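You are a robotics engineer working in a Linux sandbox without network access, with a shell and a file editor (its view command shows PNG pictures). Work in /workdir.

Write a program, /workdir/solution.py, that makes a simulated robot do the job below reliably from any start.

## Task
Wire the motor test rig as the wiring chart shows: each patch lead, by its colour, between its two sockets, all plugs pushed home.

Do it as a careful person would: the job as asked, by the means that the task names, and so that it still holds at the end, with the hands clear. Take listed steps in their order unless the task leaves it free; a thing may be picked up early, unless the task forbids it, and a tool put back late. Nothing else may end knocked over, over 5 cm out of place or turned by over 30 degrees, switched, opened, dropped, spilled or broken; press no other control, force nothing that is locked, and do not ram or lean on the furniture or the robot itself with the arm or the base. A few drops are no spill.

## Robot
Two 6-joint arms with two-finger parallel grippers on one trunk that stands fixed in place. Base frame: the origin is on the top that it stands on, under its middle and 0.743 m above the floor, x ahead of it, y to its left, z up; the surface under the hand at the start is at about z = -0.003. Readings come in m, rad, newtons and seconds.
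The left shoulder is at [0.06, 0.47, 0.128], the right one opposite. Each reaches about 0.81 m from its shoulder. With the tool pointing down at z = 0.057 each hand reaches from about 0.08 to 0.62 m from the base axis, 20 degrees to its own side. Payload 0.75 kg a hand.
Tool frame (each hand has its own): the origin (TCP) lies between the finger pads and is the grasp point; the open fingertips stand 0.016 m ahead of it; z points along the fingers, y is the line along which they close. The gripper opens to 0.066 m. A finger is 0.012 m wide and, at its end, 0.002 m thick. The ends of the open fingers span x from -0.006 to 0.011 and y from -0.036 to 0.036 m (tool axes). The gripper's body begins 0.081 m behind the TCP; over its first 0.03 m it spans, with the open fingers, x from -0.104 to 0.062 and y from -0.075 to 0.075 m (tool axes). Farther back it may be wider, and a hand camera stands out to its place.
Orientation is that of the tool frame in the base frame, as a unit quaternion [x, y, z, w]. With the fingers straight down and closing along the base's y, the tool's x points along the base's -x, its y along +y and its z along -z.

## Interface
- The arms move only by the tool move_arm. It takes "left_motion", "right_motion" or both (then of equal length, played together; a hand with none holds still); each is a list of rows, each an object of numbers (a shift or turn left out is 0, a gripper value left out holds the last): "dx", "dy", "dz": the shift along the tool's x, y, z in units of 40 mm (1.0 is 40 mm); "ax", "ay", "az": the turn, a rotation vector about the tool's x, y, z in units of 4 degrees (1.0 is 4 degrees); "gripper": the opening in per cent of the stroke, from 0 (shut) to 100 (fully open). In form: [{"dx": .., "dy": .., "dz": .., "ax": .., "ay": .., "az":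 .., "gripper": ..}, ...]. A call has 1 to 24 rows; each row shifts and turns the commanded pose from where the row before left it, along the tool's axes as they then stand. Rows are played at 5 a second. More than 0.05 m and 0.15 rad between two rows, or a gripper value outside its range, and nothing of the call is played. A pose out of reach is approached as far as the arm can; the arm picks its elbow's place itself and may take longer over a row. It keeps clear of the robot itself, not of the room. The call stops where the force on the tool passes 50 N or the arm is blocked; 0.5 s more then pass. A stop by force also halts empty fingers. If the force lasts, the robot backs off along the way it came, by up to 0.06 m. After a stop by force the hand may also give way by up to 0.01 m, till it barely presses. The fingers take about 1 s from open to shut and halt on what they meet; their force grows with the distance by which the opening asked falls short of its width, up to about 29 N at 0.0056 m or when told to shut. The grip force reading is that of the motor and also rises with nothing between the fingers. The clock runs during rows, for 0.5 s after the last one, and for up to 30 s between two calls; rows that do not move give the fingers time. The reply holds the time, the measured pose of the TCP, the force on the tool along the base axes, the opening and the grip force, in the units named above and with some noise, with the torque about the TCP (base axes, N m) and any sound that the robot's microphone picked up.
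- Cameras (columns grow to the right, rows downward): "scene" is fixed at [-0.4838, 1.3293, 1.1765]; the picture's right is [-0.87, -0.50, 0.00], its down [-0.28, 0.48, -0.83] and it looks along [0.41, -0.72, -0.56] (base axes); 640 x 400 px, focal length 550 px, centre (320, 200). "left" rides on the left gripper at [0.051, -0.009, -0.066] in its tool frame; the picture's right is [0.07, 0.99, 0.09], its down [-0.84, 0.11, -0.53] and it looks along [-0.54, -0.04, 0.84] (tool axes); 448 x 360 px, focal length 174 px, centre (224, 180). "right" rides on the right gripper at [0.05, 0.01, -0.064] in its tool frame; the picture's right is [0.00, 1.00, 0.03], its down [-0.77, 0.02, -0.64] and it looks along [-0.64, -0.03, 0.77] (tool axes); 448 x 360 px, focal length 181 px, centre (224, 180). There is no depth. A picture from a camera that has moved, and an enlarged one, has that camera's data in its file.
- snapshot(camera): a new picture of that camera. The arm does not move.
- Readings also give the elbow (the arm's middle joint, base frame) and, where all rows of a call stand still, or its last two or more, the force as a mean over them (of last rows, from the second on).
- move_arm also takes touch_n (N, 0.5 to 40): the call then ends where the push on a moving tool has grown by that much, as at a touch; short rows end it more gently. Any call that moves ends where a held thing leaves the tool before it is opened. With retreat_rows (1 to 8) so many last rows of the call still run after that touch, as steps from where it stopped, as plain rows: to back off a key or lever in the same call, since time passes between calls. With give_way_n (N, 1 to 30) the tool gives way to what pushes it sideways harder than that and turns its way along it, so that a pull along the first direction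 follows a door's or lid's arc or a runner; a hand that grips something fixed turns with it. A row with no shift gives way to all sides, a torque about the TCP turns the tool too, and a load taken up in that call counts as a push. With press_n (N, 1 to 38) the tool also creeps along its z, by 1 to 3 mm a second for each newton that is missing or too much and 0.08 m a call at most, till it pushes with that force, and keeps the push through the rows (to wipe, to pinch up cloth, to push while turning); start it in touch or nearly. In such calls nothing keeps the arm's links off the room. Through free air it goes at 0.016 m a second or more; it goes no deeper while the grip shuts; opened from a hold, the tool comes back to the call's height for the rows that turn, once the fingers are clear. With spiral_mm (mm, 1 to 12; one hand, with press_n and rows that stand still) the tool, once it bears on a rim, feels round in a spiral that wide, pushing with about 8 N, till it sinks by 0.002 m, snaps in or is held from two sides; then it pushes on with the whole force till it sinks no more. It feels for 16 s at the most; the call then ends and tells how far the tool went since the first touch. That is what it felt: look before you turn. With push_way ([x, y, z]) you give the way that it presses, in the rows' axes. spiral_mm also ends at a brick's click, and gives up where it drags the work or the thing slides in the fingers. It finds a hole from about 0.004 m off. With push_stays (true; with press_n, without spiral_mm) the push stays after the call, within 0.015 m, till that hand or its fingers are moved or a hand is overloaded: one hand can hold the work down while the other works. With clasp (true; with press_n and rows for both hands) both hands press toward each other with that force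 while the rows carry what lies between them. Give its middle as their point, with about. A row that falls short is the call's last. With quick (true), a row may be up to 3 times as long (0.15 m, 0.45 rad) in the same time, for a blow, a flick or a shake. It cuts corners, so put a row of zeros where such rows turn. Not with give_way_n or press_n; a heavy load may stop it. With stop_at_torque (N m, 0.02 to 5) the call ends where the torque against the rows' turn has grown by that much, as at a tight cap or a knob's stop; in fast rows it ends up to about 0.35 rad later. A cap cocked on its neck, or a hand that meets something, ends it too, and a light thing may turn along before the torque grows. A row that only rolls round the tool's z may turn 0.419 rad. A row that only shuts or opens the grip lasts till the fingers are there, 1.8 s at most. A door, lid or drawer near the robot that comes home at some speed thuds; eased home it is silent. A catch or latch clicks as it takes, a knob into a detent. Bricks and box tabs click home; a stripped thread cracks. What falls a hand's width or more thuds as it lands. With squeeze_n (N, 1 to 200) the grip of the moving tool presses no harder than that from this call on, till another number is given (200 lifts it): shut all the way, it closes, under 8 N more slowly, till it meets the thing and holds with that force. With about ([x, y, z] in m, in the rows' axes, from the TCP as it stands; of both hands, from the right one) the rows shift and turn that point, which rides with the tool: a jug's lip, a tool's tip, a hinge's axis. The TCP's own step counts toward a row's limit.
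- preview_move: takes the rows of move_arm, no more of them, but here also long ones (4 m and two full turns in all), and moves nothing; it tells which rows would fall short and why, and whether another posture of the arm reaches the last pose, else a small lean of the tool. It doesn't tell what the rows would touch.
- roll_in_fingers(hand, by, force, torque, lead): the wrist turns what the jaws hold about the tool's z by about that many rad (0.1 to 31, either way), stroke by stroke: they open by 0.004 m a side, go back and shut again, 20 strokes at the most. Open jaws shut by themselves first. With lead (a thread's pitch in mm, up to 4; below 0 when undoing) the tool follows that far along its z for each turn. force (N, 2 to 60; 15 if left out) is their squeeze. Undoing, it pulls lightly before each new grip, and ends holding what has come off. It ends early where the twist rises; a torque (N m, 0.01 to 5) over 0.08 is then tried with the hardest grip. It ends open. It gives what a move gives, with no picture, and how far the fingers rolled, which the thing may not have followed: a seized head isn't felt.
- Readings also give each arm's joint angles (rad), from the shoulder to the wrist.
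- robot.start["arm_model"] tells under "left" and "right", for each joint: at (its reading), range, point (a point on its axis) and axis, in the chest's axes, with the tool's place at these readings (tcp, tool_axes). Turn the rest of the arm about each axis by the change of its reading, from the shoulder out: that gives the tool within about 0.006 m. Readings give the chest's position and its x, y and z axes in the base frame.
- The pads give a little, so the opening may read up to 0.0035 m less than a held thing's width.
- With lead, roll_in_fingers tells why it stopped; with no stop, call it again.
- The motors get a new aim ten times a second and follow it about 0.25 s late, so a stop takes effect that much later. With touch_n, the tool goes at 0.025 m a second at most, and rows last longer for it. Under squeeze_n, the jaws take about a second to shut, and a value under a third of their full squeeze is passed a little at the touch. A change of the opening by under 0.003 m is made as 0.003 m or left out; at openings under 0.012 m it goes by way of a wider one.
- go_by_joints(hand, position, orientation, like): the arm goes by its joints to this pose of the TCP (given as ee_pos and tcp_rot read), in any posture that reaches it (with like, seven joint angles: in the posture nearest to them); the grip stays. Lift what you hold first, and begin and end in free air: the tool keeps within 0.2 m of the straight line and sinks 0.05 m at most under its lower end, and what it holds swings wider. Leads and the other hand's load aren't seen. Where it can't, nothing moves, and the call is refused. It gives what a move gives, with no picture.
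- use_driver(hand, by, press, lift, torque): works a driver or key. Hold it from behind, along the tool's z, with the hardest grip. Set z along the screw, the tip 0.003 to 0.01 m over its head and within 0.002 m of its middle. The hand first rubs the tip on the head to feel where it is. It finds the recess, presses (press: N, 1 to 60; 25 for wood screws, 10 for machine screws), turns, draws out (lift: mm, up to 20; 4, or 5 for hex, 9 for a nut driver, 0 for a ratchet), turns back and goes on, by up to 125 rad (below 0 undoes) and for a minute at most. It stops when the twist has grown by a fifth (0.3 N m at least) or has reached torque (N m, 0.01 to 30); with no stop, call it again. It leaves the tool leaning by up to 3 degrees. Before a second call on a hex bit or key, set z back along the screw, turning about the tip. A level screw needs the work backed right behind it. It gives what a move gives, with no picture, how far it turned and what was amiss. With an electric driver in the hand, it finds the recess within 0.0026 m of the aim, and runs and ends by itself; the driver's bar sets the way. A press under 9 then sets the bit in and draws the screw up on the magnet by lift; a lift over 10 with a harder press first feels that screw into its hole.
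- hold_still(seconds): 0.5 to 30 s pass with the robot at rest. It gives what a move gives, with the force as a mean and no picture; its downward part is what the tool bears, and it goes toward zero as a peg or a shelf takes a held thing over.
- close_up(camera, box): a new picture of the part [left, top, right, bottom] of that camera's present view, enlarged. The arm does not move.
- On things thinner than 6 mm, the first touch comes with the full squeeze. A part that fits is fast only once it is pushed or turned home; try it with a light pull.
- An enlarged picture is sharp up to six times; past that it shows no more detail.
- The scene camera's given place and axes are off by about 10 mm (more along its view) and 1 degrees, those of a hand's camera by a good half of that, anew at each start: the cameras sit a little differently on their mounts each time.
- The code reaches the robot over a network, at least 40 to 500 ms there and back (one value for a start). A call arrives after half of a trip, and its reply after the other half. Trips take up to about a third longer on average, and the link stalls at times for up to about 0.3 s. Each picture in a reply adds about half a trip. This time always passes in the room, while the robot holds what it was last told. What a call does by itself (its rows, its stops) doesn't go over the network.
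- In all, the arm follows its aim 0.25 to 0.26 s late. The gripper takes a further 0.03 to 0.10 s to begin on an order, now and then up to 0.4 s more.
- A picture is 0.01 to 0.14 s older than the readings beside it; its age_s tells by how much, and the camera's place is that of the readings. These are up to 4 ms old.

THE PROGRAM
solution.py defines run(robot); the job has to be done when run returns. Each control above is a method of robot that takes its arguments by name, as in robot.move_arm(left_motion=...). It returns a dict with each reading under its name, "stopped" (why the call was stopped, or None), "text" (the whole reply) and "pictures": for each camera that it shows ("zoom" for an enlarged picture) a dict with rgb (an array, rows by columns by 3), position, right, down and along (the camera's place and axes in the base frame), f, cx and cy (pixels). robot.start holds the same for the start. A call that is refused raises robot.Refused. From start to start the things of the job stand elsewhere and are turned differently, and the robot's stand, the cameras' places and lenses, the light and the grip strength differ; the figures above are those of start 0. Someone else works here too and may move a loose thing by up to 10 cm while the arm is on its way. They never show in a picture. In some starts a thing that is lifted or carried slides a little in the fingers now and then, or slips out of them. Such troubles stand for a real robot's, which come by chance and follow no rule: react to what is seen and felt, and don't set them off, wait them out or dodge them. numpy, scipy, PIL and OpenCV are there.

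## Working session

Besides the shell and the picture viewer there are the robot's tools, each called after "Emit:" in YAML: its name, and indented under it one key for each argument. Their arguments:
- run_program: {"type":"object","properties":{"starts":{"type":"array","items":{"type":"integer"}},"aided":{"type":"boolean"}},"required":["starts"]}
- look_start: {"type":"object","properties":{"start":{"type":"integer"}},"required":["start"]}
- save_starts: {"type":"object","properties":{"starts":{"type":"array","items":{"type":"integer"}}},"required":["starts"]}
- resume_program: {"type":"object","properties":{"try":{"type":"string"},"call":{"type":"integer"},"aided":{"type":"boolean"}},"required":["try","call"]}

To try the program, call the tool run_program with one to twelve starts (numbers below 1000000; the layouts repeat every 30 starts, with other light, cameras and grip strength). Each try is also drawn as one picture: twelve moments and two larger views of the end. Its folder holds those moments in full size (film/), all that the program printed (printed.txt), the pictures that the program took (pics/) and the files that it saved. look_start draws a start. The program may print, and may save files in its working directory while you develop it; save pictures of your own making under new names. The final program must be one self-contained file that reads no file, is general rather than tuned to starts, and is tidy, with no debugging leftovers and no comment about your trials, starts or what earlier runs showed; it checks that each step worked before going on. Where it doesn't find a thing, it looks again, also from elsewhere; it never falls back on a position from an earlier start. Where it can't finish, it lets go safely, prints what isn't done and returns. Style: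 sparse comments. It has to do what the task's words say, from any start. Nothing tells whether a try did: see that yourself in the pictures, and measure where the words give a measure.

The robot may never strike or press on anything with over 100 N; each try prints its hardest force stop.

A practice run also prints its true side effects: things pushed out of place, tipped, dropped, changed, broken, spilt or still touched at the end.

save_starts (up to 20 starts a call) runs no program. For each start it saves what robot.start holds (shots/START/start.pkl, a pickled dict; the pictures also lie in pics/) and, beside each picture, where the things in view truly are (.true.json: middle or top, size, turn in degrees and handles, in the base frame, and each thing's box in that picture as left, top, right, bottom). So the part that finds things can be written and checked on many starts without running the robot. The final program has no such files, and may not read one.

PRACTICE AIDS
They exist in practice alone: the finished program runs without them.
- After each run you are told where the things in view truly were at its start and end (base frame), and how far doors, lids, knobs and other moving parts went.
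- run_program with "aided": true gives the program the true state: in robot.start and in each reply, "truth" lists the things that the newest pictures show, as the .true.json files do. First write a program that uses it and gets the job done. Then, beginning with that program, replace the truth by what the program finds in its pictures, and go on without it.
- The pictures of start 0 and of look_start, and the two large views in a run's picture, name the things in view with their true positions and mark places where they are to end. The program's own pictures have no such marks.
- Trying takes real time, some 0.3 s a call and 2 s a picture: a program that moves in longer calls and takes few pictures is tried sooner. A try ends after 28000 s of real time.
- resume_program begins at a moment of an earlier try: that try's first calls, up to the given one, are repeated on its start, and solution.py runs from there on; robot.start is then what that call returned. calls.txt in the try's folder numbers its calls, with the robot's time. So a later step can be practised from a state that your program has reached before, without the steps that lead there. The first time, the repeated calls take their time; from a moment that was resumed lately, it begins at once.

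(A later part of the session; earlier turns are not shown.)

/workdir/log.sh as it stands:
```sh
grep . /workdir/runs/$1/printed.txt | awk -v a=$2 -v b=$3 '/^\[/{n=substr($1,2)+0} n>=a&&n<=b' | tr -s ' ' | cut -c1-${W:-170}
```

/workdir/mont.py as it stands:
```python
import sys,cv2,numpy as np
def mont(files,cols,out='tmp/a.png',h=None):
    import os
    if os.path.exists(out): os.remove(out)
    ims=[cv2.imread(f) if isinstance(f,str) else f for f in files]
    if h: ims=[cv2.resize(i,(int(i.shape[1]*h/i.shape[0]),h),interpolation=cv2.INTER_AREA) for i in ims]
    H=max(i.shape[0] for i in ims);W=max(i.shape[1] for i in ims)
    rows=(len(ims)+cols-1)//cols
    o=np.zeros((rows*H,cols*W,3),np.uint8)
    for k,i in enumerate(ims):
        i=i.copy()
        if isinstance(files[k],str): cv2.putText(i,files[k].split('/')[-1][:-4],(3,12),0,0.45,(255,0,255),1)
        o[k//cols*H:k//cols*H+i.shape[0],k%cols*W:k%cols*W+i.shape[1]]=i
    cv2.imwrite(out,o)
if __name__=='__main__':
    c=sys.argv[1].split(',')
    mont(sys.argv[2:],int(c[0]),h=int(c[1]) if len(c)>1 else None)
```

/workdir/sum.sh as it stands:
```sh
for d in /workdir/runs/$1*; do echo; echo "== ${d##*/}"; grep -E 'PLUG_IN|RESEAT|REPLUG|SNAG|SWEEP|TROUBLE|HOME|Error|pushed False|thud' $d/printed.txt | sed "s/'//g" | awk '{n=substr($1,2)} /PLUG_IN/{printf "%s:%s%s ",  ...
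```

Emit:
run_program:
  starts: [60,63,64,66,68,69,72,74,75,91,92,95]
  aided: true

```text
start 60: the program ran to its end; ended at 1874 s after 969 calls; force stops 0; side effects: none; picture: runs/063_start60/film.png
truly, at the start (base frame, m): red patch lead middle [0.249, -0.324, -0.001]; red banana plug middle [0.25, -0.235, 0.002], turned -40.0 degrees; red banana plug middle [0.296, -0.235, 0.002], turned -10.0 degrees; yellow patch lead middle [0.112, 0.178, -0.001]; yellow banana plug middle [0.03, 0.11, 0.002], turned -37.0 degrees; yellow banana plug middle [0.142, 0.072, 0.002], turned 5.0 degrees; green patch lead middle [0.416, -0.348, -0.001]; green banana plug middle [0.337, -0.338, 0.002], turned 50.0 degrees; green banana plug middle [0.384, -0.226, 0.002], turned 15.0 degrees; white patch lead middle [0.395, 0.232, -0.001]; white banana plug middle [0.311, 0.186, 0.002], turned -40.0 degrees; white banana plug middle [0.369, 0.127, 0.002], turned -23.0 degrees; blue patch lead middle [0.232, 0.225, -0.001]; blue banana plug middle [0.187, 0.147, 0.002], turned -45.0 degrees; blue banana plug middle [0.211, 0.132, 0.002], turned -20.0 degrees; black patch lead middle [0.217, -0.342, 0.002]
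truly, at the end (base frame, m): red patch lead middle [0.246, 0.001, 0.113]; red banana plug middle [0.302, -0.042, 0.049], turned -39.0 degrees; red banana plug middle [0.215, -0.034, 0.049], turned 121.0 degrees; yellow patch lead middle [0.285, -0.037, 0.061]; yellow banana plug middle [0.298, -0.082, 0.049], turned 73.0 degrees; yellow banana plug middle [0.309, 0.041, 0.049], turned 168.0 degrees; green patch lead middle [0.276, 0.049, 0.12]; green banana plug middle [0.222, 0.049, 0.049], turned 122.0 degrees; green banana plug middle [0.306, 0.0, 0.049], turned 47.0 degrees; white patch lead middle [0.178, -0.057, 0.066]; white banana plug middle [0.218, 0.008, 0.049], turned -160.0 degrees; white banana plug middle [0.207, -0.117, 0.049], turned 86.0 degrees; blue patch lead middle [0.219, -0.116, 0.092]; blue banana plug middle [0.204, -0.157, 0.049], turned -50.0 degrees; blue banana plug middle [0.295, -0.125, 0.049], turned 120.0 degrees; black patch lead middle [0.232, -0.141, 0.072]

start 63: the program ran to its end; ended at 1630 s after 956 calls; force stops 0; side effects: none; picture: runs/063_start63/film.png
truly, at the start (base frame, m): red patch lead middle [0.33, -0.356, 0.001]; red banana plug middle [0.311, -0.252, 0.005], turned 6.0 degrees; red banana plug middle [0.347, -0.267, 0.005], turned 11.0 degrees; yellow patch lead middle [0.135, 0.083, 0.001]; yellow banana plug middle [0.159, -0.004, 0.005], turned 36.0 degrees; yellow banana plug middle [0.208, 0.004, 0.005], turned 42.0 degrees; green patch lead middle [0.405, -0.348, 0.001]; green banana plug middle [0.369, -0.233, 0.005], turned 4.0 degrees; green banana plug middle [0.432, -0.293, 0.005], turned 41.0 degrees; white patch lead middle [0.409, 0.289, 0.001]; white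 banana plug middle [0.351, 0.209, 0.005], turned -47.0 degrees; white banana plug middle [0.398, 0.194, 0.005], turned -21.0 degrees; blue patch lead middle [0.255, 0.294, 0.001]; blue banana plug middle [0.298, 0.195, 0.005], turned 37.0 degrees; blue banana plug middle [0.283, 0.244, 0.006], turned -34.0 degrees; black patch lead middle [0.092, -0.222, 0.001]
truly, at the end (base frame, m): red patch lead middle [0.308, 0.042, 0.122]; red banana plug middle [0.375, 0.008, 0.056], turned -91.0 degrees; red banana plug middle [0.278, -0.001, 0.056], turned 135.0 degrees; yellow patch lead middle [0.328, 0.044, 0.102]; yellow banana plug middle [0.366, 0.1, 0.056], turned -83.0 degrees; yellow banana plug middle [0.378, -0.037, 0.056], turned -170.0 degrees; green patch lead middle [0.338, 0.101, 0.081]; green banana plug middle [0.37, 0.055, 0.056], turned 176.0 degrees; green banana plug middle [0.27, 0.091, 0.056], turned -91.0 degrees; white patch lead middle [0.257, -0.037, 0.078]; white banana plug middle [0.274, 0.046, 0.056], turned 81.0 degrees; white banana plug middle [0.286, -0.092, 0.056], turned 73.0 degrees; blue patch lead middle [0.305, -0.093, 0.092]; blue banana plug middle [0.383, -0.084, 0.056], turned -17.0 degrees; blue banana plug middle [0.29, -0.137, 0.056], turned 85.0 degrees; black patch lead middle [0.318, -0.098, 0.086]

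start 64: the program ran to its end; ended at 1656 s after 993 calls; force stops 0; side effects: none; picture: runs/063_start64/film.png
truly, at the start (base frame, m): red patch lead middle [0.302, -0.393, -0.003]; red banana plug middle [0.285, -0.305, 0.001], turned -22.0 degrees; red banana plug middle [0.365, -0.294, 0.001], turned -26.0 degrees; yellow patch lead middle [0.209, 0.208, -0.003]; yellow banana plug middle [0.121, 0.133, 0.001], turned -22.0 degrees; yellow banana plug middle [0.288, 0.108, 0.001], turned 32.0 degrees; green patch lead middle [0.428, -0.362, -0.003]; green banana plug middle [0.388, -0.284, 0.001], turned -1.0 degrees; green banana plug middle [0.442, -0.25, 0.001], turned 6.0 degrees; white patch lead middle [0.397, 0.223, -0.003]; white banana plug middle [0.426, 0.127, 0.001], turned 29.0 degrees; white banana plug middle [0.462, 0.147, 0.001], turned 29.0 degrees; blue patch lead middle [0.316, 0.212, -0.003]; blue banana plug middle [0.314, 0.123, 0.001], turned 21.0 degrees; blue banana plug middle [0.369, 0.115, 0.001], turned 25.0 degrees; black patch lead middle [0.051, -0.269, -0.003]
truly, at the end (base frame, m): red patch lead middle [0.247, -0.029, 0.087]; red banana plug middle [0.32, -0.057, 0.054], turned -47.0 degrees; red banana plug middle [0.219, -0.061, 0.054], turned 124.0 degrees; yellow patch lead middle [0.294, -0.038, 0.081]; yellow banana plug middle [0.322, -0.104, 0.054], turned -44.0 degrees; yellow banana plug middle [0.316, 0.038, 0.054], turned 51.0 degrees; green patch lead middle [0.285, 0.031, 0.084]; green banana plug middle [0.215, 0.035, 0.054], turned -168.0 degrees; green banana plug middle [0.318, -0.008, 0.054], turned -163.0 degrees; white patch lead middle [0.2, -0.079, 0.078];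 white banana plug middle [0.217, -0.012, 0.054], turned 45.0 degrees; white banana plug middle [0.223, -0.157, 0.054], turned -17.0 degrees; blue patch lead middle [0.279, -0.201, 0.079]; blue banana plug middle [0.324, -0.153, 0.054], turned 29.0 degrees; blue banana plug middle [0.225, -0.204, 0.054], turned -30.0 degrees; black patch lead middle [0.272, -0.154, 0.076]

start 66: the program ran to its end; ended at 1969 s after 1161 calls; force stops 0; side effects: none; picture: runs/063_start66/film.png
truly, at the start (base frame, m): red patch lead middle [0.376, -0.342, -0.004]; red banana plug middle [0.362, -0.23, -0.003], turned 19.0 degrees; red banana plug middle [0.388, -0.299, -0.003], turned 54.0 degrees; yellow patch lead middle [0.195, 0.244, -0.006]; yellow banana plug middle [0.122, 0.16, -0.003], turned -32.0 degrees; yellow banana plug middle [0.235, 0.148, -0.003], turned 3.0 degrees; green patch lead middle [0.453, -0.284, -0.006]; green banana plug middle [0.48, -0.192, -0.003], turned -53.0 degrees; green banana plug middle [0.536, -0.225, -0.003], turned -35.0 degrees; white patch lead middle [0.467, 0.295, -0.006]; white banana plug middle [0.426, 0.245, -0.003], turned -13.0 degrees; white banana plug middle [0.446, 0.178, -0.003], turned -31.0 degrees; blue patch lead middle [0.361, 0.312, -0.006]; blue banana plug middle [0.288, 0.26, -0.003], turned -28.0 degrees; blue banana plug middle [0.336, 0.204, -0.003], turned -36.0 degrees; black patch lead middle [0.183, -0.196, -0.006]
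truly, at the end (base frame, m): red patch lead middle [0.367, 0.013, 0.082]; red banana plug middle [0.393, 0.022, 0.046], turned -175.0 degrees; red banana plug middle [0.302, 0.021, 0.046], turned -77.0 degrees; yellow patch lead middle [0.386, 0.068, 0.063]; yellow banana plug middle [0.393, 0.109, 0.046], turned 159.0 degrees; yellow banana plug middle [0.394, -0.02, 0.046], turned 152.0 degrees; green patch lead middle [0.315, 0.06, 0.087]; green banana plug middle [0.301, 0.108, 0.046], turned -165.0 degrees; green banana plug middle [0.393, 0.066, 0.046], turned 160.0 degrees; white patch lead middle [0.266, 0.0, 0.061]; white banana plug middle [0.302, 0.066, 0.046], turned 93.0 degrees; white banana plug middle [0.303, -0.065, 0.046], turned 120.0 degrees; blue patch lead middle [0.361, -0.085, 0.071]; blue banana plug middle [0.303, -0.108, 0.046], turned -16.0 degrees; blue banana plug middle [0.394, -0.064, 0.046], turned -143.0 degrees; black patch lead middle [0.362, -0.071, 0.073]

start 68: the program ran to its end; ended at 1887 s after 1015 calls; force stops 0; side effects: none; picture: runs/063_start68/film.png
truly, at the start (base frame, m): red patch lead middle [0.359, -0.414, 0.001]; red banana plug middle [0.327, -0.332, 0.004], turned -17.0 degrees; red banana plug middle [0.39, -0.31, 0.004], turned 0.0 degrees; yellow patch lead middle [0.344, 0.268, 0.0]; yellow banana plug middle [0.271, 0.202, 0.004], turned -36.0 degrees; yellow banana plug middle [0.305, 0.177, 0.004], turned -36.0 degrees; green patch lead middle [0.519, -0.314, 0.004]; green banana plug middle [0.46, -0.221, 0.004], turned 29.0 degrees; green banana plug middle [0.458, -0.292, 0.004], turned 89.0 degrees; white patch lead middle [0.459, 0.226, 0.0]; white banana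 plug middle [0.466, 0.112, 0.004], turned 8.0 degrees; white banana plug middle [0.491, 0.159, 0.004], turned 13.0 degrees; blue patch lead middle [0.409, 0.256, 0.002]; blue banana plug middle [0.394, 0.166, 0.004], turned 8.0 degrees; blue banana plug middle [0.415, 0.155, 0.004], turned -2.0 degrees; black patch lead middle [0.255, -0.383, 0.0]
truly, at the end (base frame, m): red patch lead middle [0.324, -0.049, 0.069]; red banana plug middle [0.254, -0.044, 0.055], turned 134.0 degrees; red banana plug middle [0.348, -0.045, 0.054], turned 111.0 degrees; yellow patch lead middle [0.312, -0.01, 0.072]; yellow banana plug middle [0.348, -0.089, 0.054], turned -46.0 degrees; yellow banana plug middle [0.348, 0.045, 0.054], turned -43.0 degrees; green patch lead middle [0.273, -0.013, 0.075]; green banana plug middle [0.254, 0.045, 0.054], turned -122.0 degrees; green banana plug middle [0.348, 0.001, 0.054], turned -156.0 degrees; white patch lead middle [0.23, -0.06, 0.079]; white banana plug middle [0.254, -0.134, 0.054], turned -140.0 degrees; white banana plug middle [0.254, 0.001, 0.054], turned 57.0 degrees; blue patch lead middle [0.273, -0.167, 0.117]; blue banana plug middle [0.254, -0.178, 0.054], turned -43.0 degrees; blue banana plug middle [0.348, -0.134, 0.054], turned -169.0 degrees; black patch lead middle [0.303, -0.155, 0.097]

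start 69: the program ran to its end; ended at 3037 s after 1469 calls; force stops 0; side effects: none; picture: runs/063_start69/film.png
truly, at the start (base frame, m): red patch lead middle [0.265, -0.336, 0.002]; red banana plug middle [0.238, -0.219, 0.005], turned 8.0 degrees; red banana plug middle [0.294, -0.268, 0.005], turned 1.0 degrees; yellow patch lead middle [0.198, 0.286, 0.002]; yellow banana plug middle [0.136, 0.199, 0.005], turned -28.0 degrees; yellow banana plug middle [0.185, 0.197, 0.005], turned -29.0 degrees; green patch lead middle [0.441, -0.32, 0.002]; green banana plug middle [0.356, -0.274, 0.005], turned 59.0 degrees; green banana plug middle [0.396, -0.228, 0.005], turned 35.0 degrees; white patch lead middle [0.356, 0.241, 0.002]; white banana plug middle [0.309, 0.126, 0.005], turned -34.0 degrees; white banana plug middle [0.434, 0.195, 0.005], turned 21.0 degrees; blue patch lead middle [0.332, 0.274, 0.003]; blue banana plug middle [0.259, 0.213, 0.005], turned -43.0 degrees; blue banana plug middle [0.273, 0.196, 0.005], turned -45.0 degrees; black patch lead middle [0.104, -0.246, 0.002]
truly, at the end (base frame, m): red patch lead middle [0.237, -0.035, 0.089]; red banana plug middle [0.298, -0.012, 0.055], turned -46.0 degrees; red banana plug middle [0.205, 0.0, 0.055], turned 144.0 degrees; yellow patch lead middle [0.295, 0.021, 0.095]; yellow banana plug middle [0.309, 0.075, 0.055], turned 148.0 degrees; yellow banana plug middle [0.292, -0.055, 0.055], turned 111.0 degrees; green patch lead middle [0.294, 0.083, 0.072]; green banana plug middle [0.304, 0.032, 0.055], turned 19.0 degrees; green banana plug middle [0.217, 0.088, 0.055], turned 60.0 degrees; white patch lead middle [0.229, -0.042, 0.076]; white banana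 plug middle [0.194, -0.088, 0.055], turned 99.0 degrees; white banana plug middle [0.211, 0.045, 0.055], turned -175.0 degrees; blue patch lead middle [0.25, -0.157, 0.09]; blue banana plug middle [0.286, -0.1, 0.056], turned 172.0 degrees; blue banana plug middle [0.188, -0.131, 0.056], turned 110.0 degrees; black patch lead middle [0.23, -0.087, 0.084]

start 72: the program ran to its end; ended at 1940 s after 1054 calls; force stops 0; side effects: none; picture: runs/063_start72/film.png
truly, at the start (base frame, m): red patch lead middle [0.353, -0.41, 0.001]; red banana plug middle [0.329, -0.303, 0.005], turned 1.0 degrees; red banana plug middle [0.414, -0.33, 0.005], turned -11.0 degrees; yellow patch lead middle [0.23, 0.067, 0.001]; yellow banana plug middle [0.158, -0.002, 0.005], turned -34.0 degrees; yellow banana plug middle [0.193, -0.026, 0.005], turned -34.0 degrees; green patch lead middle [0.473, -0.454, 0.002]; green banana plug middle [0.462, -0.367, 0.005], turned 23.0 degrees; green banana plug middle [0.489, -0.358, 0.005], turned -7.0 degrees; white patch lead middle [0.465, 0.172, 0.001]; white banana plug middle [0.451, 0.052, 0.005], turned 19.0 degrees; white banana plug middle [0.498, 0.118, 0.005], turned -32.0 degrees; blue patch lead middle [0.332, 0.19, 0.001]; blue banana plug middle [0.326, 0.127, 0.005], turned 47.0 degrees; blue banana plug middle [0.353, 0.078, 0.005], turned -1.0 degrees; black patch lead middle [0.171, -0.299, 0.001]
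truly, at the end (base frame, m): red patch lead middle [0.342, -0.079, 0.083]; red banana plug middle [0.389, -0.101, 0.057], turned -127.0 degrees; red banana plug middle [0.29, -0.102, 0.057], turned -122.0 degrees; yellow patch lead middle [0.426, -0.08, 0.104]; yellow banana plug middle [0.388, -0.008, 0.057], turned 0.0 degrees; yellow banana plug middle [0.389, -0.147, 0.057], turned 124.0 degrees; green patch lead middle [0.31, -0.046, 0.1]; green banana plug middle [0.289, -0.009, 0.057], turned 128.0 degrees; green banana plug middle [0.388, -0.054, 0.057], turned 152.0 degrees; white patch lead middle [0.305, -0.138, 0.082]; white banana plug middle [0.291, -0.196, 0.057], turned -135.0 degrees; white banana plug middle [0.29, -0.055, 0.057], turned 40.0 degrees; blue patch lead middle [0.351, -0.199, 0.085]; blue banana plug middle [0.292, -0.241, 0.057], turned -3.0 degrees; blue banana plug middle [0.39, -0.195, 0.057], turned -155.0 degrees; black patch lead middle [0.359, -0.206, 0.085]

start 74: the program ran to its end; ended at 2164 s after 1005 calls; force stops 0; side effects: none; picture: runs/063_start74/film.png
truly, at the start (base frame, m): red patch lead middle [0.39, -0.358, 0.001]; red banana plug middle [0.312, -0.318, 0.001], turned 24.0 degrees; red banana plug middle [0.386, -0.239, 0.001], turned 6.0 degrees; yellow patch lead middle [0.262, 0.241, -0.002]; yellow banana plug middle [0.262, 0.129, 0.001], turned -4.0 degrees; yellow banana plug middle [0.324, 0.179, 0.001], turned 21.0 degrees; green patch lead middle [0.421, -0.372, -0.002]; green banana plug middle [0.419, -0.277, 0.001], turned -7.0 degrees; green banana plug middle [0.459, -0.284, 0.001], turned -28.0 degrees; white patch lead middle [0.486, 0.271, -0.002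]; white banana plug middle [0.442, 0.172, 0.001], turned -15.0 degrees; white banana plug middle [0.516, 0.183, 0.001], turned -9.0 degrees; blue patch lead middle [0.395, 0.258, -0.002]; blue banana plug middle [0.375, 0.172, 0.001], turned -6.0 degrees; blue banana plug middle [0.396, 0.155, 0.001], turned -5.0 degrees; black patch lead middle [0.273, -0.312, -0.002]
truly, at the end (base frame, m): red patch lead middle [0.329, 0.032, 0.104]; red banana plug middle [0.276, -0.002, 0.049], turned 111.0 degrees; red banana plug middle [0.363, -0.017, 0.049], turned 176.0 degrees; yellow patch lead middle [0.397, -0.011, 0.112]; yellow banana plug middle [0.378, 0.066, 0.049], turned 19.0 degrees; yellow banana plug middle [0.356, -0.058, 0.049], turned 96.0 degrees; green patch lead middle [0.297, 0.029, 0.081]; green banana plug middle [0.371, 0.025, 0.049], turned -23.0 degrees; green banana plug middle [0.291, 0.081, 0.049], turned 145.0 degrees; white patch lead middle [0.305, -0.029, 0.073]; white banana plug middle [0.283, 0.041, 0.049], turned -79.0 degrees; white banana plug middle [0.261, -0.085, 0.049], turned 23.0 degrees; blue patch lead middle [0.296, -0.098, 0.062]; blue banana plug middle [0.349, -0.1, 0.049], turned 4.0 degrees; blue banana plug middle [0.254, -0.125, 0.049], turned 27.0 degrees; black patch lead middle [0.274, -0.104, 0.098]

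start 75: the program ran to its end; ended at 2360 s after 1300 calls; force stops 0; side effects: none; picture: runs/063_start75/film.png
truly, at the start (base frame, m): red patch lead middle [0.299, -0.31, 0.0]; red banana plug middle [0.376, -0.237, 0.003], turned -75.0 degrees; red banana plug middle [0.393, -0.306, 0.003], turned -64.0 degrees; yellow patch lead middle [0.24, 0.252, 0.0]; yellow banana plug middle [0.192, 0.147, 0.003], turned -3.0 degrees; yellow banana plug middle [0.301, 0.175, 0.003], turned 0.0 degrees; green patch lead middle [0.535, -0.328, 0.0]; green banana plug middle [0.439, -0.364, 0.003], turned 92.0 degrees; green banana plug middle [0.45, -0.257, 0.003], turned 69.0 degrees; white patch lead middle [0.415, 0.244, 0.0]; white banana plug middle [0.332, 0.165, 0.003], turned -11.0 degrees; white banana plug middle [0.416, 0.161, 0.003], turned -29.0 degrees; blue patch lead middle [0.344, 0.235, 0.0]; blue banana plug middle [0.348, 0.137, 0.003], turned 6.0 degrees; blue banana plug middle [0.385, 0.149, 0.003], turned 21.0 degrees; black patch lead middle [0.108, -0.206, 0.0]
truly, at the end (base frame, m): red patch lead middle [0.316, -0.022, 0.099]; red banana plug middle [0.384, -0.058, 0.05], turned 52.0 degrees; red banana plug middle [0.296, -0.072, 0.05], turned -152.0 degrees; yellow patch lead middle [0.411, -0.044, 0.104]; yellow banana plug middle [0.371, 0.026, 0.05], turned -19.0 degrees; yellow banana plug middle [0.391, -0.099, 0.05], turned 137.0 degrees; green patch lead middle [0.331, 0.044, 0.107]; green banana plug middle [0.377, -0.015, 0.05], turned -67.0 degrees; green banana plug middle [0.282, 0.011, 0.05], turned 126.0 degrees; white patch lead middle [0.305, -0.111, 0.064]; white banana plug middle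 [0.309, -0.156, 0.05], turned 26.0 degrees; white banana plug middle [0.289, -0.03, 0.05], turned 78.0 degrees; blue patch lead middle [0.343, -0.134, 0.06]; blue banana plug middle [0.398, -0.142, 0.05], turned 11.0 degrees; blue banana plug middle [0.316, -0.197, 0.05], turned 51.0 degrees; black patch lead middle [0.359, -0.124, 0.077]

start 91: the program ran to its end; ended at 1673 s after 946 calls; force stops 0; side effects: none; picture: runs/063_start91/film.png
truly, at the start (base frame, m): red patch lead middle [0.366, -0.419, -0.003]; red banana plug middle [0.309, -0.342, 0.0], turned 19.0 degrees; red banana plug middle [0.363, -0.314, 0.0], turned -4.0 degrees; yellow patch lead middle [0.17, 0.058, -0.003]; yellow banana plug middle [0.113, -0.035, 0.0], turned -22.0 degrees; yellow banana plug middle [0.16, -0.035, 0.0], turned -27.0 degrees; green patch lead middle [0.507, -0.351, -0.003]; green banana plug middle [0.431, -0.295, 0.0], turned 43.0 degrees; green banana plug middle [0.442, -0.27, 0.0], turned 43.0 degrees; white patch lead middle [0.43, 0.27, -0.003]; white banana plug middle [0.41, 0.165, 0.0], turned -10.0 degrees; white banana plug middle [0.489, 0.186, 0.0], turned 26.0 degrees; blue patch lead middle [0.28, 0.23, -0.003]; blue banana plug middle [0.289, 0.11, 0.0], turned 7.0 degrees; blue banana plug middle [0.366, 0.191, 0.0], turned 34.0 degrees; black patch lead middle [0.214, -0.331, -0.003]
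truly, at the end (base frame, m): red patch lead middle [0.303, -0.013, 0.104]; red banana plug middle [0.36, -0.055, 0.055], turned -75.0 degrees; red banana plug middle [0.257, -0.061, 0.055], turned 89.0 degrees; yellow patch lead middle [0.389, -0.039, 0.125]; yellow banana plug middle [0.354, 0.042, 0.055], turned 29.0 degrees; yellow banana plug middle [0.363, -0.102, 0.055], turned 151.0 degrees; green patch lead middle [0.317, 0.039, 0.092]; green banana plug middle [0.357, -0.005, 0.055], turned -24.0 degrees; green banana plug middle [0.252, 0.036, 0.055], turned -169.0 degrees; white patch lead middle [0.239, -0.09, 0.074]; white banana plug middle [0.263, -0.157, 0.055], turned -107.0 degrees; white banana plug middle [0.255, -0.011, 0.055], turned 101.0 degrees; blue patch lead middle [0.321, -0.151, 0.073]; blue banana plug middle [0.365, -0.151, 0.055], turned 102.0 degrees; blue banana plug middle [0.266, -0.205, 0.055], turned -1.0 degrees; black patch lead middle [0.326, -0.136, 0.093]

start 92: the program ran to its end; ended at 1703 s after 925 calls; force stops 0; side effects: none; picture: runs/063_start92/film.png
truly, at the start (base frame, m): red patch lead middle [0.433, -0.348, 0.001]; red banana plug middle [0.371, -0.27, 0.005], turned 24.0 degrees; red banana plug middle [0.422, -0.244, 0.005], turned 22.0 degrees; yellow patch lead middle [0.28, 0.275, 0.001]; yellow banana plug middle [0.259, 0.235, 0.005], turned 25.0 degrees; yellow banana plug middle [0.244, 0.154, 0.005], turned -28.0 degrees; green patch lead middle [0.543, -0.259, 0.003]; green banana plug middle [0.458, -0.193, 0.005], turned 51.0 degrees; green banana plug middle [0.47, -0.221, 0.005], turned 75.0 degrees; white patch lead middle [0.492, 0.298, 0.001];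 white banana plug middle [0.433, 0.242, 0.005], turned -29.0 degrees; white banana plug middle [0.493, 0.174, 0.005], turned -5.0 degrees; blue patch lead middle [0.354, 0.297, 0.001]; blue banana plug middle [0.386, 0.189, 0.005], turned 36.0 degrees; blue banana plug middle [0.387, 0.228, 0.005], turned 4.0 degrees; black patch lead middle [0.3, -0.301, 0.001]
truly, at the end (base frame, m): red patch lead middle [0.307, 0.036, 0.105]; red banana plug middle [0.379, 0.007, 0.059], turned -57.0 degrees; red banana plug middle [0.277, 0.004, 0.059], turned 174.0 degrees; yellow patch lead middle [0.415, 0.013, 0.09]; yellow banana plug middle [0.38, -0.04, 0.059], turned -110.0 degrees; yellow banana plug middle [0.376, 0.104, 0.059], turned 87.0 degrees; green patch lead middle [0.302, 0.061, 0.103]; green banana plug middle [0.377, 0.056, 0.059], turned -119.0 degrees; green banana plug middle [0.274, 0.1, 0.059], turned 166.0 degrees; white patch lead middle [0.296, -0.013, 0.099]; white banana plug middle [0.28, -0.093, 0.059], turned -134.0 degrees; white banana plug middle [0.275, 0.053, 0.059], turned 91.0 degrees; blue patch lead middle [0.341, -0.109, 0.086]; blue banana plug middle [0.382, -0.089, 0.059], turned -67.0 degrees; blue banana plug middle [0.282, -0.14, 0.059], turned 29.0 degrees; black patch lead middle [0.306, -0.121, 0.125]

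start 95: the program ran to its end; ended at 1885 s after 1135 calls; force stops 0; side effects: none; picture: runs/063_start95/film.png
truly, at the start (base frame, m): red patch lead middle [0.413, -0.302, -0.005]; red banana plug middle [0.351, -0.209, -0.002], turned 23.0 degrees; red banana plug middle [0.459, -0.211, -0.002], turned -4.0 degrees; yellow patch lead middle [0.238, 0.262, -0.005]; yellow banana plug middle [0.171, 0.191, -0.002], turned -31.0 degrees; yellow banana plug middle [0.207, 0.169, -0.002], turned -31.0 degrees; green patch lead middle [0.444, -0.318, -0.005]; green banana plug middle [0.443, -0.222, -0.002], turned -13.0 degrees; green banana plug middle [0.484, -0.228, -0.002], turned -8.0 degrees; white patch lead middle [0.416, 0.282, -0.005]; white banana plug middle [0.445, 0.179, -0.002], turned 23.0 degrees; white banana plug middle [0.451, 0.208, -0.002], turned 19.0 degrees; blue patch lead middle [0.387, 0.275, -0.002]; blue banana plug middle [0.33, 0.185, -0.002], turned -35.0 degrees; blue banana plug middle [0.319, 0.233, -0.002], turned -62.0 degrees; black patch lead middle [0.205, -0.298, 0.001]
truly, at the end (base frame, m): red patch lead middle [0.318, -0.025, 0.099]; red banana plug middle [0.369, 0.01, 0.046], turned -55.0 degrees; red banana plug middle [0.277, 0.01, 0.046], turned -138.0 degrees; yellow patch lead middle [0.345, 0.025, 0.066]; yellow banana plug middle [0.369, 0.097, 0.047], turned 43.0 degrees; yellow banana plug middle [0.368, -0.033, 0.046], turned 15.0 degrees; green patch lead middle [0.336, 0.109, 0.105]; green banana plug middle [0.369, 0.054, 0.046], turned -121.0 degrees; green banana plug middle [0.277, 0.097, 0.046], turned -175.0 degrees; white patch lead middle [0.255, -0.027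, 0.067]; white banana plug middle [0.277, 0.055, 0.046], turned 86.0 degrees; white banana plug middle [0.276, -0.077, 0.046], turned 54.0 degrees; blue patch lead middle [0.323, -0.079, 0.101]; blue banana plug middle [0.368, -0.077, 0.046], turned 144.0 degrees; blue banana plug middle [0.276, -0.119, 0.046], turned -17.0 degrees; black patch lead middle [0.321, -0.075, 0.09]
```

```bash
cd /workdir && sh sum.sh 063
```

```text
== 063_start60
97:yel0 173:yel3 232:whi7 292:whi10 370:gre6 440:gre1 516:blu11 591:blu4 655:bla9 727:bla5 793:red8 851:red2 
[952 1855s] HOME 12 {0, 1, 2, 3, 4, 5, 6
  HOMEZ 0:yel49 1:gre49 2:red49 3:yel49 4:blu49 6:gre49 7:whi49 8:red49 10:whi49 11:blu49
== 063_start63
71:yel0 147:yel3 222:whi7 286:whi10 361:gre6 430:gre1 
[485 849s]   SNAG left [  1.   1. -17.]497:blu11 560:blu4 629:bla9 697:bla5 767:red8 839:red2 
[939 1620s] HOME 12 {0, 1, 2, 3, 4, 5, 6
  HOMEZ 0:yel56 1:gre56 2:red56 3:yel56 4:blu56 6:gre56 7:whi56 8:red56 9:bla56 10:whi56 11:blu56
== 063_start64
70:yel0 145:yel3 212:whi7 280:whi10 346:gre6 430:gre1 497:blu11 575:blu4 651:bla9 721:bla5 792:red8 871:red2 
[976 1647s] HOME 12 {0, 1, 2, 3, 4, 5, 6
  HOMEZ 0:yel54 1:gre54 2:red54 3:yel54 4:blu54 6:gre54 7:whi54 8:red54 10:whi54 11:blu54
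== 063_start66
97:yel0 sw 184:yel3 247:whi7 326:whi10 389:gre6 457:gre1 
 470: the plug isnt seen in the right hand [meet, measure] 
 472: the plug isnt seen in the right hand [meet, measure] 
 474: the plug isnt seen in the right hand [meet, measure] 485:gre1 549:blu11 626:blu4 
 648: the plug isnt where it was [pick, approach] 660:blu4 731:bla9 817:bla5 sw sw sw sw 917:red8 
 939: the plug isnt seen in the right hand [meet, measure] 
 941: the plug isnt seen in the right hand [meet, measure] 
 943: the plug isnt seen in the right hand [meet, measure] 955:red8 1032:red2 
 1116: the rig isnt seen where it was [standing, socket_views] 
[1144 1960s] HOME 12 {0, 1, 2, 3, 4, 5, 
  HOMEZ 0:yel46 1:gre46 2:red46 3:yel46 4:blu46 6:gre46 7:whi46 8:red46 10:whi46 11:blu46
== 063_start68
70:yel0 139:yel3 199:whi7 277:whi10 
 290: the left arm fell short [follow, play] 298:whi10 
 316: too little of the plug is free for the other hand [plan_pass, rear_grip] 
 318: too little of the plug is free for the other hand [plan_pass, rear_grip] 
 320: too little of the plug is free for the other hand [plan_pass, rear_grip] 331:whi10 410:gre6 480:gre1 537:blu11 607:blu4 675:bla9 757:bla5 822:red8 891:red2 
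[998 1876s] HOME 12 {0, 1, 2, 3, 4, 5, 6
  HOMEZ 0:yel54 1:gre54 2:red54 3:yel54 4:blu54 6:gre54 7:whi54 8:red55 10:whi54 11:blu54
== 063_start69
77:yel0 137:yel3 199:whi7 263:whi10 322:gre6 399:gre1 
 433: no loose green plug was found [plug_in, find] 438:gre1 sw sw 580:blu11 641:blu4 710:bla9 783:bla5 
 790: the plug lies where it cant be grasped [pick, choose] 795:bla5 
 799: the plug lies where it cant be grasped [pick, choose] 804:bla5 
 808: the plug lies where it cant be grasped [pick, choose] 813:bla5 
 817: the plug lies where it cant be grasped [pick, choose] 823:REPLUGfetch 896:bla5 
 900: the plug lies where it cant be grasped [pick, choose] 905:bla5 
 913: the plug lies where it cant be grasped [pick, choose] 918:bla5 
 922: the plug lies where it cant be grasped [pick, choose] 927:bla5 
 929: the plug lies where it cant be grasped [pick, choose] 934:REPLUGfetch 
 979: the rig isnt seen where it was [sight_plug, socket_views] 
 986: the rig isnt seen where it was [sight_plug, socket_views] 
 993: the rig isnt seen where it was [sight_plug, socket_views] 1005:bla5 1082:red8 1156:red2 
[1228 2578s] SNAG shove [0.322 0.207 0.0
[1256 2626s] SNAG shove [0.331 0.154 0.01317:bla9 1338:bla9 
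[1452 3022s] HOME 12 {0, 1, 2, 3, 4, 6, 
  HOMEZ 0:yel55 1:gre55 2:red55 3:yel55 4:blu56 6:gre55 7:whi55 8:red55 10:whi55 11:blu56
== 063_start72
78:yel0 155:yel3 222:whi7 301:whi10 376:gre6 449:gre1 517:blu11 582:blu4 
[624 1171s]   SNAG left [ -6.   0. -13.]670:bla9 741:bla5 
 777: the plug has turned in the fingers [plug_in, enter] 792:bla5 857:red8 876:red8 938:red2 
[1037 1929s] HOME 12 {0, 1, 2, 3, 4, 5, 
  HOMEZ 0:yel57 1:gre57 2:red57 3:yel57 4:blu57 6:gre57 7:whi57 8:red57 10:whi57 11:blu57
== 063_start74
101:yel0 169:yel3 243:whi10 sw 319:whi7 
 339: the left hand missed the plug [pick, take_hold] 350:whi7 420:gre6 490:gre1 553:blu11 618:blu4 679:bla9 742:bla5 811:red8 sw 899:red2 
[988 2147s] HOME 12 {0, 1, 2, 3, 4, 5, 6
  HOMEZ 0:yel49 1:gre49 2:red49 3:yel49 4:blu49 6:gre49 7:whi49 8:red49 10:whi49 11:blu49
== 063_start75
78:yel0 140:yel3 
 145: the plug isnt where it was [pick, approach] 156:yel3 
 163: the plug isnt where it was [pick, approach] 174:yel3 193:yel3 255:whi7 316:whi10 
 363: the plug isnt seen in the right hand [sight_plug, measure] 407:RESEAT10 nosnap 447:gre6 507:gre1 570:blu11 632:blu4 699:bla9 776:bla5 839:red8 926:RESEAT8 nosnap 956:red2 1071:REPLUG10 
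 1097: the plug isnt seen in the right hand [sight_plug, measure] 
 1101: the plug isnt seen in the right hand [sight_plug, measure] 
 1106: the plug isnt seen in the right hand [sight_plug, measure] sw sw sw sw 
 1204: the rig isnt seen where it was [standing, socket_views] 
[1283 2350s] HOME 12 {0, 1, 5, 6, 7, 8, 
  HOMEZ 0:yel50 1:gre50 2:red50 3:yel50 4:blu50 6:gre50 7:whi50 8:red50 10:whi50 11:blu50
== 063_start91
83:yel0 145:yel3 207:whi7 274:whi10 sw sw 349:gre6 419:gre1 485:blu11 548:blu4 622:bla9 695:bla5 760:red8 824:red2 
[929 1664s] HOME 12 {0, 1, 2, 3, 4, 5, 6
  HOMEZ 0:yel55 1:gre55 2:red55 3:yel55 4:blu55 6:gre55 7:whi55 8:red55 10:whi55 11:blu55
== 063_start92
64:yel0 134:yel3 195:whi7 262:whi10 323:gre6 388:gre1 462:blu11 543:blu4 604:bla9 676:bla5 739:red8 799:red2 
[908 1691s] HOME 12 {0, 1, 2, 3, 4, 5, 6
  HOMEZ 0:yel59 1:gre59 2:red59 3:yel59 4:blu59 5:bla59 6:gre59 7:whi59 8:red59 10:whi59 11:blu59
== 063_start95
64:yel0 128:yel3 200:whi7 262:whi10 sw sw 367:gre6 440:gre1 sw sw sw sw 545:RESEAT1 nosnap 585:REPLUG1 sw sw sw sw 672:blu11 747:blu4 817:bla9 896:bla5 959:red8 1023:red2 
[1118 1876s] HOME 12 {0, 1, 2, 3, 4, 5, 
  HOMEZ 0:yel47 1:gre46 2:red46 3:yel46 4:blu46 6:gre46 7:whi46 8:red46 10:whi46 11:blu46
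```

```bash
cd /workdir && W=150 sh log.sh 063_start69 710 830 | cut -c1-170 | head -60; ls runs/063_start69/*.jpg | sed 's/.*\///' | tr '\n' ' '
```

```text
[710 1496s] PLUG_IN 9 black
[712 1500s] survey [ 0.024 -0.2 0.005] ['black [ 0.022 -0.196 0.005] [-0.52 0.86 -0. ] 0.72', 'black [ 0.08 -0.135 0.005] [-0.35 0.94 0.03] 0.60']
[712 1500s] pick right black [ 0.022 -0.196 0.005] [-0.52 0.86 -0. ] 0.72 tilt -1 beta -100 along -0.0040
[715 1507s] fit pick black [ 0.022 -0.197 0.004] [-0.53 0.85 0.01] 0.67 moved [ 0. -0.2 -1.1]
[717 1512s] down [-0.4 -0.1 0. ]
[718 1513s] shut right 0.0109 31.7
[723 1529s] trailed [ 0.032 0.102 -0.001] [0.041 0.418 0.907]
[724 1529s] held meet right face [-0.2 -0.4 12.7] beta -98.4 wy 0.007 score 0.76
[724 1529s] pass options 529 cost -0.00 black [0.058 0.02 0.199] [ 0.35 -0.92 -0.15] 0.76
[727 1538s] held meet right face [-0.1 -0.1 12. ] beta -102.4 wy 0.023 score 0.80
[731 1551s] held meet right face [ 0.6 0.2 11.1] beta -99.6 wy 0.019 score 0.73
[740 1564s] unsettled [-0.5 1.9 -0. ]
[741 1565s] shut left 0.0115 31.7
[745 1569s] held hand_over left face [ 8.9 0.3 30.9] beta 17.9 wy 0.008 score 0.63
[749 1585s] over left outlet 1 exit 104 far 131 q5 -0.1
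[755 1596s] held sight_plug left face [ 7.1 0.1 31.1] beta 18.0 wy 0.001 score 0.63
[761 1603s] held sight_plug left face [ 6.7 -0.2 30.9] beta 18.0 wy 0.000 score 0.61
[766 1614s] dip [0.1 0.4 2.1] [ 0.1 -0.4 -7. ] True 3
[769 1619s] ! None ['heard: snap']
[771 1626s] pushed True [-0.5 -0.6 -0.1]
[776 1630s] upright 9 2 h -0.3 0.71
[780 1638s] rose left [ 1. 1. -5.]
[783 1643s] PLUG_IN 5 black
[788 1655s] survey [0.032 0.102 0.005] []
[790 1660s] survey [0.139 0.038 0.043] ['black [0.11 0.012 0.006] [ 0.13 0.99 -0. ] 0.56']
[790 1660s] TROUBLE the plug lies where it can't be grasped ['connect', 'plug_in', 'pick', 'choose']
black lead: the plug lies where it can't be grasped
[795 1672s] rig [ 0.231 -0.017 0.043] 0.157
[795 1672s] PLUG_IN 5 black
[799 1681s] survey [0.109 0.009 0.006] ['black [0.11 0.014 0.006] [ 0.16 0.98 -0.07] 0.61']
[799 1681s] TROUBLE the plug lies where it can't be grasped ['connect', 'plug_in', 'pick', 'choose']
black lead: the plug lies where it can't be grasped
[804 1694s] rig [ 0.231 -0.017 0.043] 0.157
[804 1694s] PLUG_IN 5 black
[808 1703s] survey [0.109 0.01 0.006] ['black [0.11 0.014 0.006] [ 0.18 0.98 -0.05] 0.60']
[808 1703s] TROUBLE the plug lies where it can't be grasped ['connect', 'plug_in', 'pick', 'choose']
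black lead: the plug lies where it can't be grasped
[813 1716s] rig [ 0.231 -0.017 0.043] 0.157
[813 1716s] PLUG_IN 5 black
[817 1725s] survey [0.11 0.01 0.006] ['black [0.11 0.013 0.005] [0.11 0.99 0.05] 0.71']
[817 1725s] TROUBLE the plug lies where it can't be grasped ['connect', 'plug_in', 'pick', 'choose']
black lead: the plug lies where it can't be grasped
[823 1741s] rig [ 0.231 -0.017 0.043] 0.157
[823 1741s] REPLUG fetch 9
[828 1754s] shut right 0.0112 31.9
d0055_1_survey.jpg d0057_2_survey.jpg d0059_3_survey.jpg d0063_4_survey.jpg d0065_5_survey.jpg d0067_6_survey.jpg d0069_7_survey.jpg d0071_8_survey.jpg d0075_9_survey.jpg d0077_0_survey.jpg d0081_1_survey.jpg d0140_2_survey.jpg d0201_3_survey.jpg d0265_4_survey.jpg d0322_5_top4.jpg d0326_6_survey.jpg d0403_7_survey.jpg d0405_8_survey.jpg d0407_9_survey.jpg d0409_0_survey.jpg d0411_1_survey.jpg d0413_2_survey.jpg d0415_3_survey.jpg d0417_4_survey.jpg d0419_5_survey.jpg d0421_6_survey.jpg d0425_7_survey.jpg d0427_8_survey.jpg d0429_9_survey.jpg d0431_0_survey.jpg d0433_1_survey.jpg d0434_trouble.jpg d0440_2_survey.jpg d0442_3_survey.jpg d0446_4_survey.jpg d0448_5_survey.jpg d0450_6_survey.jpg d0452_7_survey.jpg d0454_8_survey.jpg d0458_9_survey.jpg d0460_0_survey.jpg d0464_1_survey.jpg d0466_2_survey.jpg d0468_3_survey.jpg d0470_4_survey.jpg d0582_5_survey.jpg d0645_6_survey.jpg d0710_7_top8.jpg d0712_8_survey.jpg d0788_9_survey.jpg d0790_0_survey.jpg d0791_trouble.jpg d0799_1_survey.jpg d0800_trouble.jpg d0808_2_survey.jpg d0809_trouble.jpg d0817_3_survey.jpg d0818_trouble.jpg d0833_hold.jpg d0898_4_survey.jpg d0900_5_survey.jpg d0901_trouble.jpg d0907_6_survey.jpg d0909_7_survey.jpg d0913_8_survey.jpg d0914_trouble.jpg d0920_9_survey.jpg d0922_0_survey.jpg d0923_trouble.jpg d0929_1_survey.jpg d0930_trouble.jpg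 d0948_hold.jpg d0980_trouble.jpg d0987_trouble.jpg d0994_trouble.jpg d1009_2_survey.jpg d1084_3_survey.jpg d1158_4_survey.jpg d1321_5_survey.jpg d1323_6_survey.jpg d1340_7_survey.jpg d1453_end.jpg d1455_8_final.jpg 
```

```bash
cd /workdir && W=150 sh log.sh 063_start69 828 1020 | grep -v "^black" | cut -c1-150 | head -70; cd runs/063_start69; python3 ../../mont.py 4,330 d0790_0_survey.jpg d0818_trouble.jpg d0900_5_survey.jpg d0930_trouble.jpg d0948_hold.jpg d0980_trouble.jpg d0994_trouble.jpg d1009_2_survey.jpg; ls tmp 2>/dev/null; ls -la /workdir/tmp/a.png
```

```text
[828 1754s] shut right 0.0112 31.9
[832 1772s] holding [-0.089 0.061 0.003] [-0.073 -0.022 0. ] [-0.4 -0.1 28.1]
[837 1780s] ! None ['heard: pop']
[838 1784s] pushed True [-1.7 -2.4 25.2]
[845 1797s] held sight_plug right face [10. 0.9 28. ] beta 25.8 wy 0.025 score 0.54
[851 1816s] trailed [ 0.032 0.102 -0.001] [-0.337 -0.125 -0.933]
[854 1820s] reg right [inf inf inf]
[856 1825s] rig [0.169 0.036 0.043] -0.247
[865 1846s] held sight_plug right face [ 9.7 0.2 28. ] beta 24.3 wy 0.008 score 0.56
[869 1850s] held sight_plug right face [10. 0.1 28.1] beta 25.8 wy 0.011 score 0.50
[878 1864s] dip [0.3 0.3 2.7] [-0.3 0.1 -4.2] True 1
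[881 1870s] ! None ['heard: snap']
[883 1876s] pushed True [-0.1 -0.2 -0.5]
[889 1881s] upright 9 2 h -0.4 0.56
[893 1890s] rose right [-1. -1. -5.]
[896 1895s] PLUG_IN 5 black
[898 1901s] survey [0.032 0.102 0.005] []
[900 1908s] survey [0.147 0.054 0.043] ['black [0.05 0.021 0.016] [-0.2 0.78 -0.6 ] 0.58']
[900 1908s] TROUBLE the plug lies where it can't be grasped ['connect', 'plug_in', 'pick', 'choose']
[905 1921s] rig [0.169 0.036 0.043] -0.247
[905 1921s] PLUG_IN 5 black
[907 1926s] survey [0.051 0.018 0.018] ['black [0.05 0.016 0.006] [-0.18 0.98 -0.03] 0.55']
[909 1931s] survey [0.131 0.05 0.043] ['black [0.048 0.018 0.005] [-0.09 1. 0.03] 0.49']
[913 1941s] survey [ 0.131 -0.1 -0.001] []
[913 1941s] TROUBLE the plug lies where it can't be grasped ['connect', 'plug_in', 'pick', 'choose']
[918 1955s] rig [0.169 0.036 0.043] -0.247
[918 1955s] PLUG_IN 5 black
[920 1960s] survey [0.048 0.015 0.005] ['black [0.048 0.017 0.005] [-0.07 1. 0.04] 0.51']
[922 1965s] survey [0.153 0.05 0.043] ['black [0.05 0.021 0.018] [-0.21 0.77 -0.6 ] 0.57']
[922 1965s] TROUBLE the plug lies where it can't be grasped ['connect', 'plug_in', 'pick', 'choose']
[927 1978s] rig [0.169 0.036 0.043] -0.247
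[927 1978s] PLUG_IN 5 black
[929 1981s] survey [0.051 0.018 0.02 ] ['black [0.05 0.017 0.005] [-0.2 0.98 0.04] 0.60']
[929 1981s] TROUBLE the plug lies where it can't be grasped ['connect', 'plug_in', 'pick', 'choose']
[934 1993s] rig [0.169 0.036 0.043] -0.247
[934 1993s] REPLUG fetch 9
[943 2012s] shut right 0.0115 32.2
[947 2030s] holding [-0.083 0.04 0.005] [-0.073 -0.022 0. ] [ 1.5 2.4 28. ]
[952 2039s] ! None ['heard: pop']
[953 2043s] pushed True [-1.5 -1.8 42.5]
[958 2051s] held sight_plug right face [10.4 0.1 27.6] beta 23.3 wy -0.005 score 0.61
[965 2071s] trailed [ 0.327 -0.043 -0.001] [-0.126 -0.041 -0.991]
[968 2075s] reg right [inf inf inf]
[970 2082s] rig [0.199 0.102 0.043] -0.452
[978 2099s] reg right [inf inf inf]
[979 2099s] reg left [inf inf inf]
[979 2099s] TROUBLE the rig isn't seen where it was ['fetch_end', 'enter', 'sight_plug', 'socket_views']
[985 2110s] reg right [inf inf inf]
[986 2110s] reg left [inf inf inf]
[986 2110s] TROUBLE the rig isn't seen where it was ['fetch_end', 'enter', 'sight_plug', 'socket_views']
[992 2120s] reg right [inf inf inf]
[993 2120s] reg left [inf inf inf]
[993 2120s] TROUBLE the rig isn't seen where it was ['fetch_end', 'enter', 'sight_plug', 'socket_views']
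[1000 2137s] laid [ 0.329 -0.107 -0.001]
[1005 2146s] rig [0.28 0.064 0.043] 0.119
[1005 2146s] PLUG_IN 5 black
[1009 2156s] survey [ 0.325 -0.094 0.005] ['black [ 0.217 -0.105 0.006] [-0.86 0.51 -0.02] 0.69']
[1009 2156s] pick right black [ 0.217 -0.105 0.006] [-0.86 0.51 -0.02] 0.69 tilt -16 beta -79 along -0.0040
[1012 2165s] fit pick black [ 0.217 -0.105 0.005] [-0.86 0.51 0. ] 0.68 moved [ 0. 0.7 -0.9]
[1015 2171s] down [-0. -1.3 0.8]
[1019 2176s] shut right 0.0115 31.6
-rw-r--r-- 1 agent agent 2110887 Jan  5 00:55 /workdir/tmp/a.png
```

View /workdir/tmp/a.png

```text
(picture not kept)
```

```bash
cd /workdir && D=runs/063_start69; python3 mont.py 4,330 $D/d0790_0_survey.jpg $D/d0818_trouble.jpg $D/d0833_hold.jpg $D/d0900_5_survey.jpg $D/d0930_trouble.jpg $D/d0948_hold.jpg $D/d0980_trouble.jpg $D/d0994_trouble.jpg; ls -la tmp/a.png; sed -n '845,852p;958,966p' $D/calls.txt | cut -c1-200
```

```text
-rw-r--r-- 1 agent agent 1865034 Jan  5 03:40 tmp/a.png
845 1799.0 s snapshot
846 1802.8 s move_arm
847 1803.9 s go_by_joints
848 1807.0 s move_arm
849 1809.3 s move_arm
850 1813.0 s move_arm
851 1816.4 s move_arm
852 1820.0 s move_arm
958 2051.6 s close_up
959 2058.2 s move_arm
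960 2060.0 s move_arm
961 2061.1 s go_by_joints
962 2064.2 s move_arm
963 2067.2 s move_arm
964 2069.1 s move_arm
965 2071.0 s move_arm
966 2074.8 s move_arm
```

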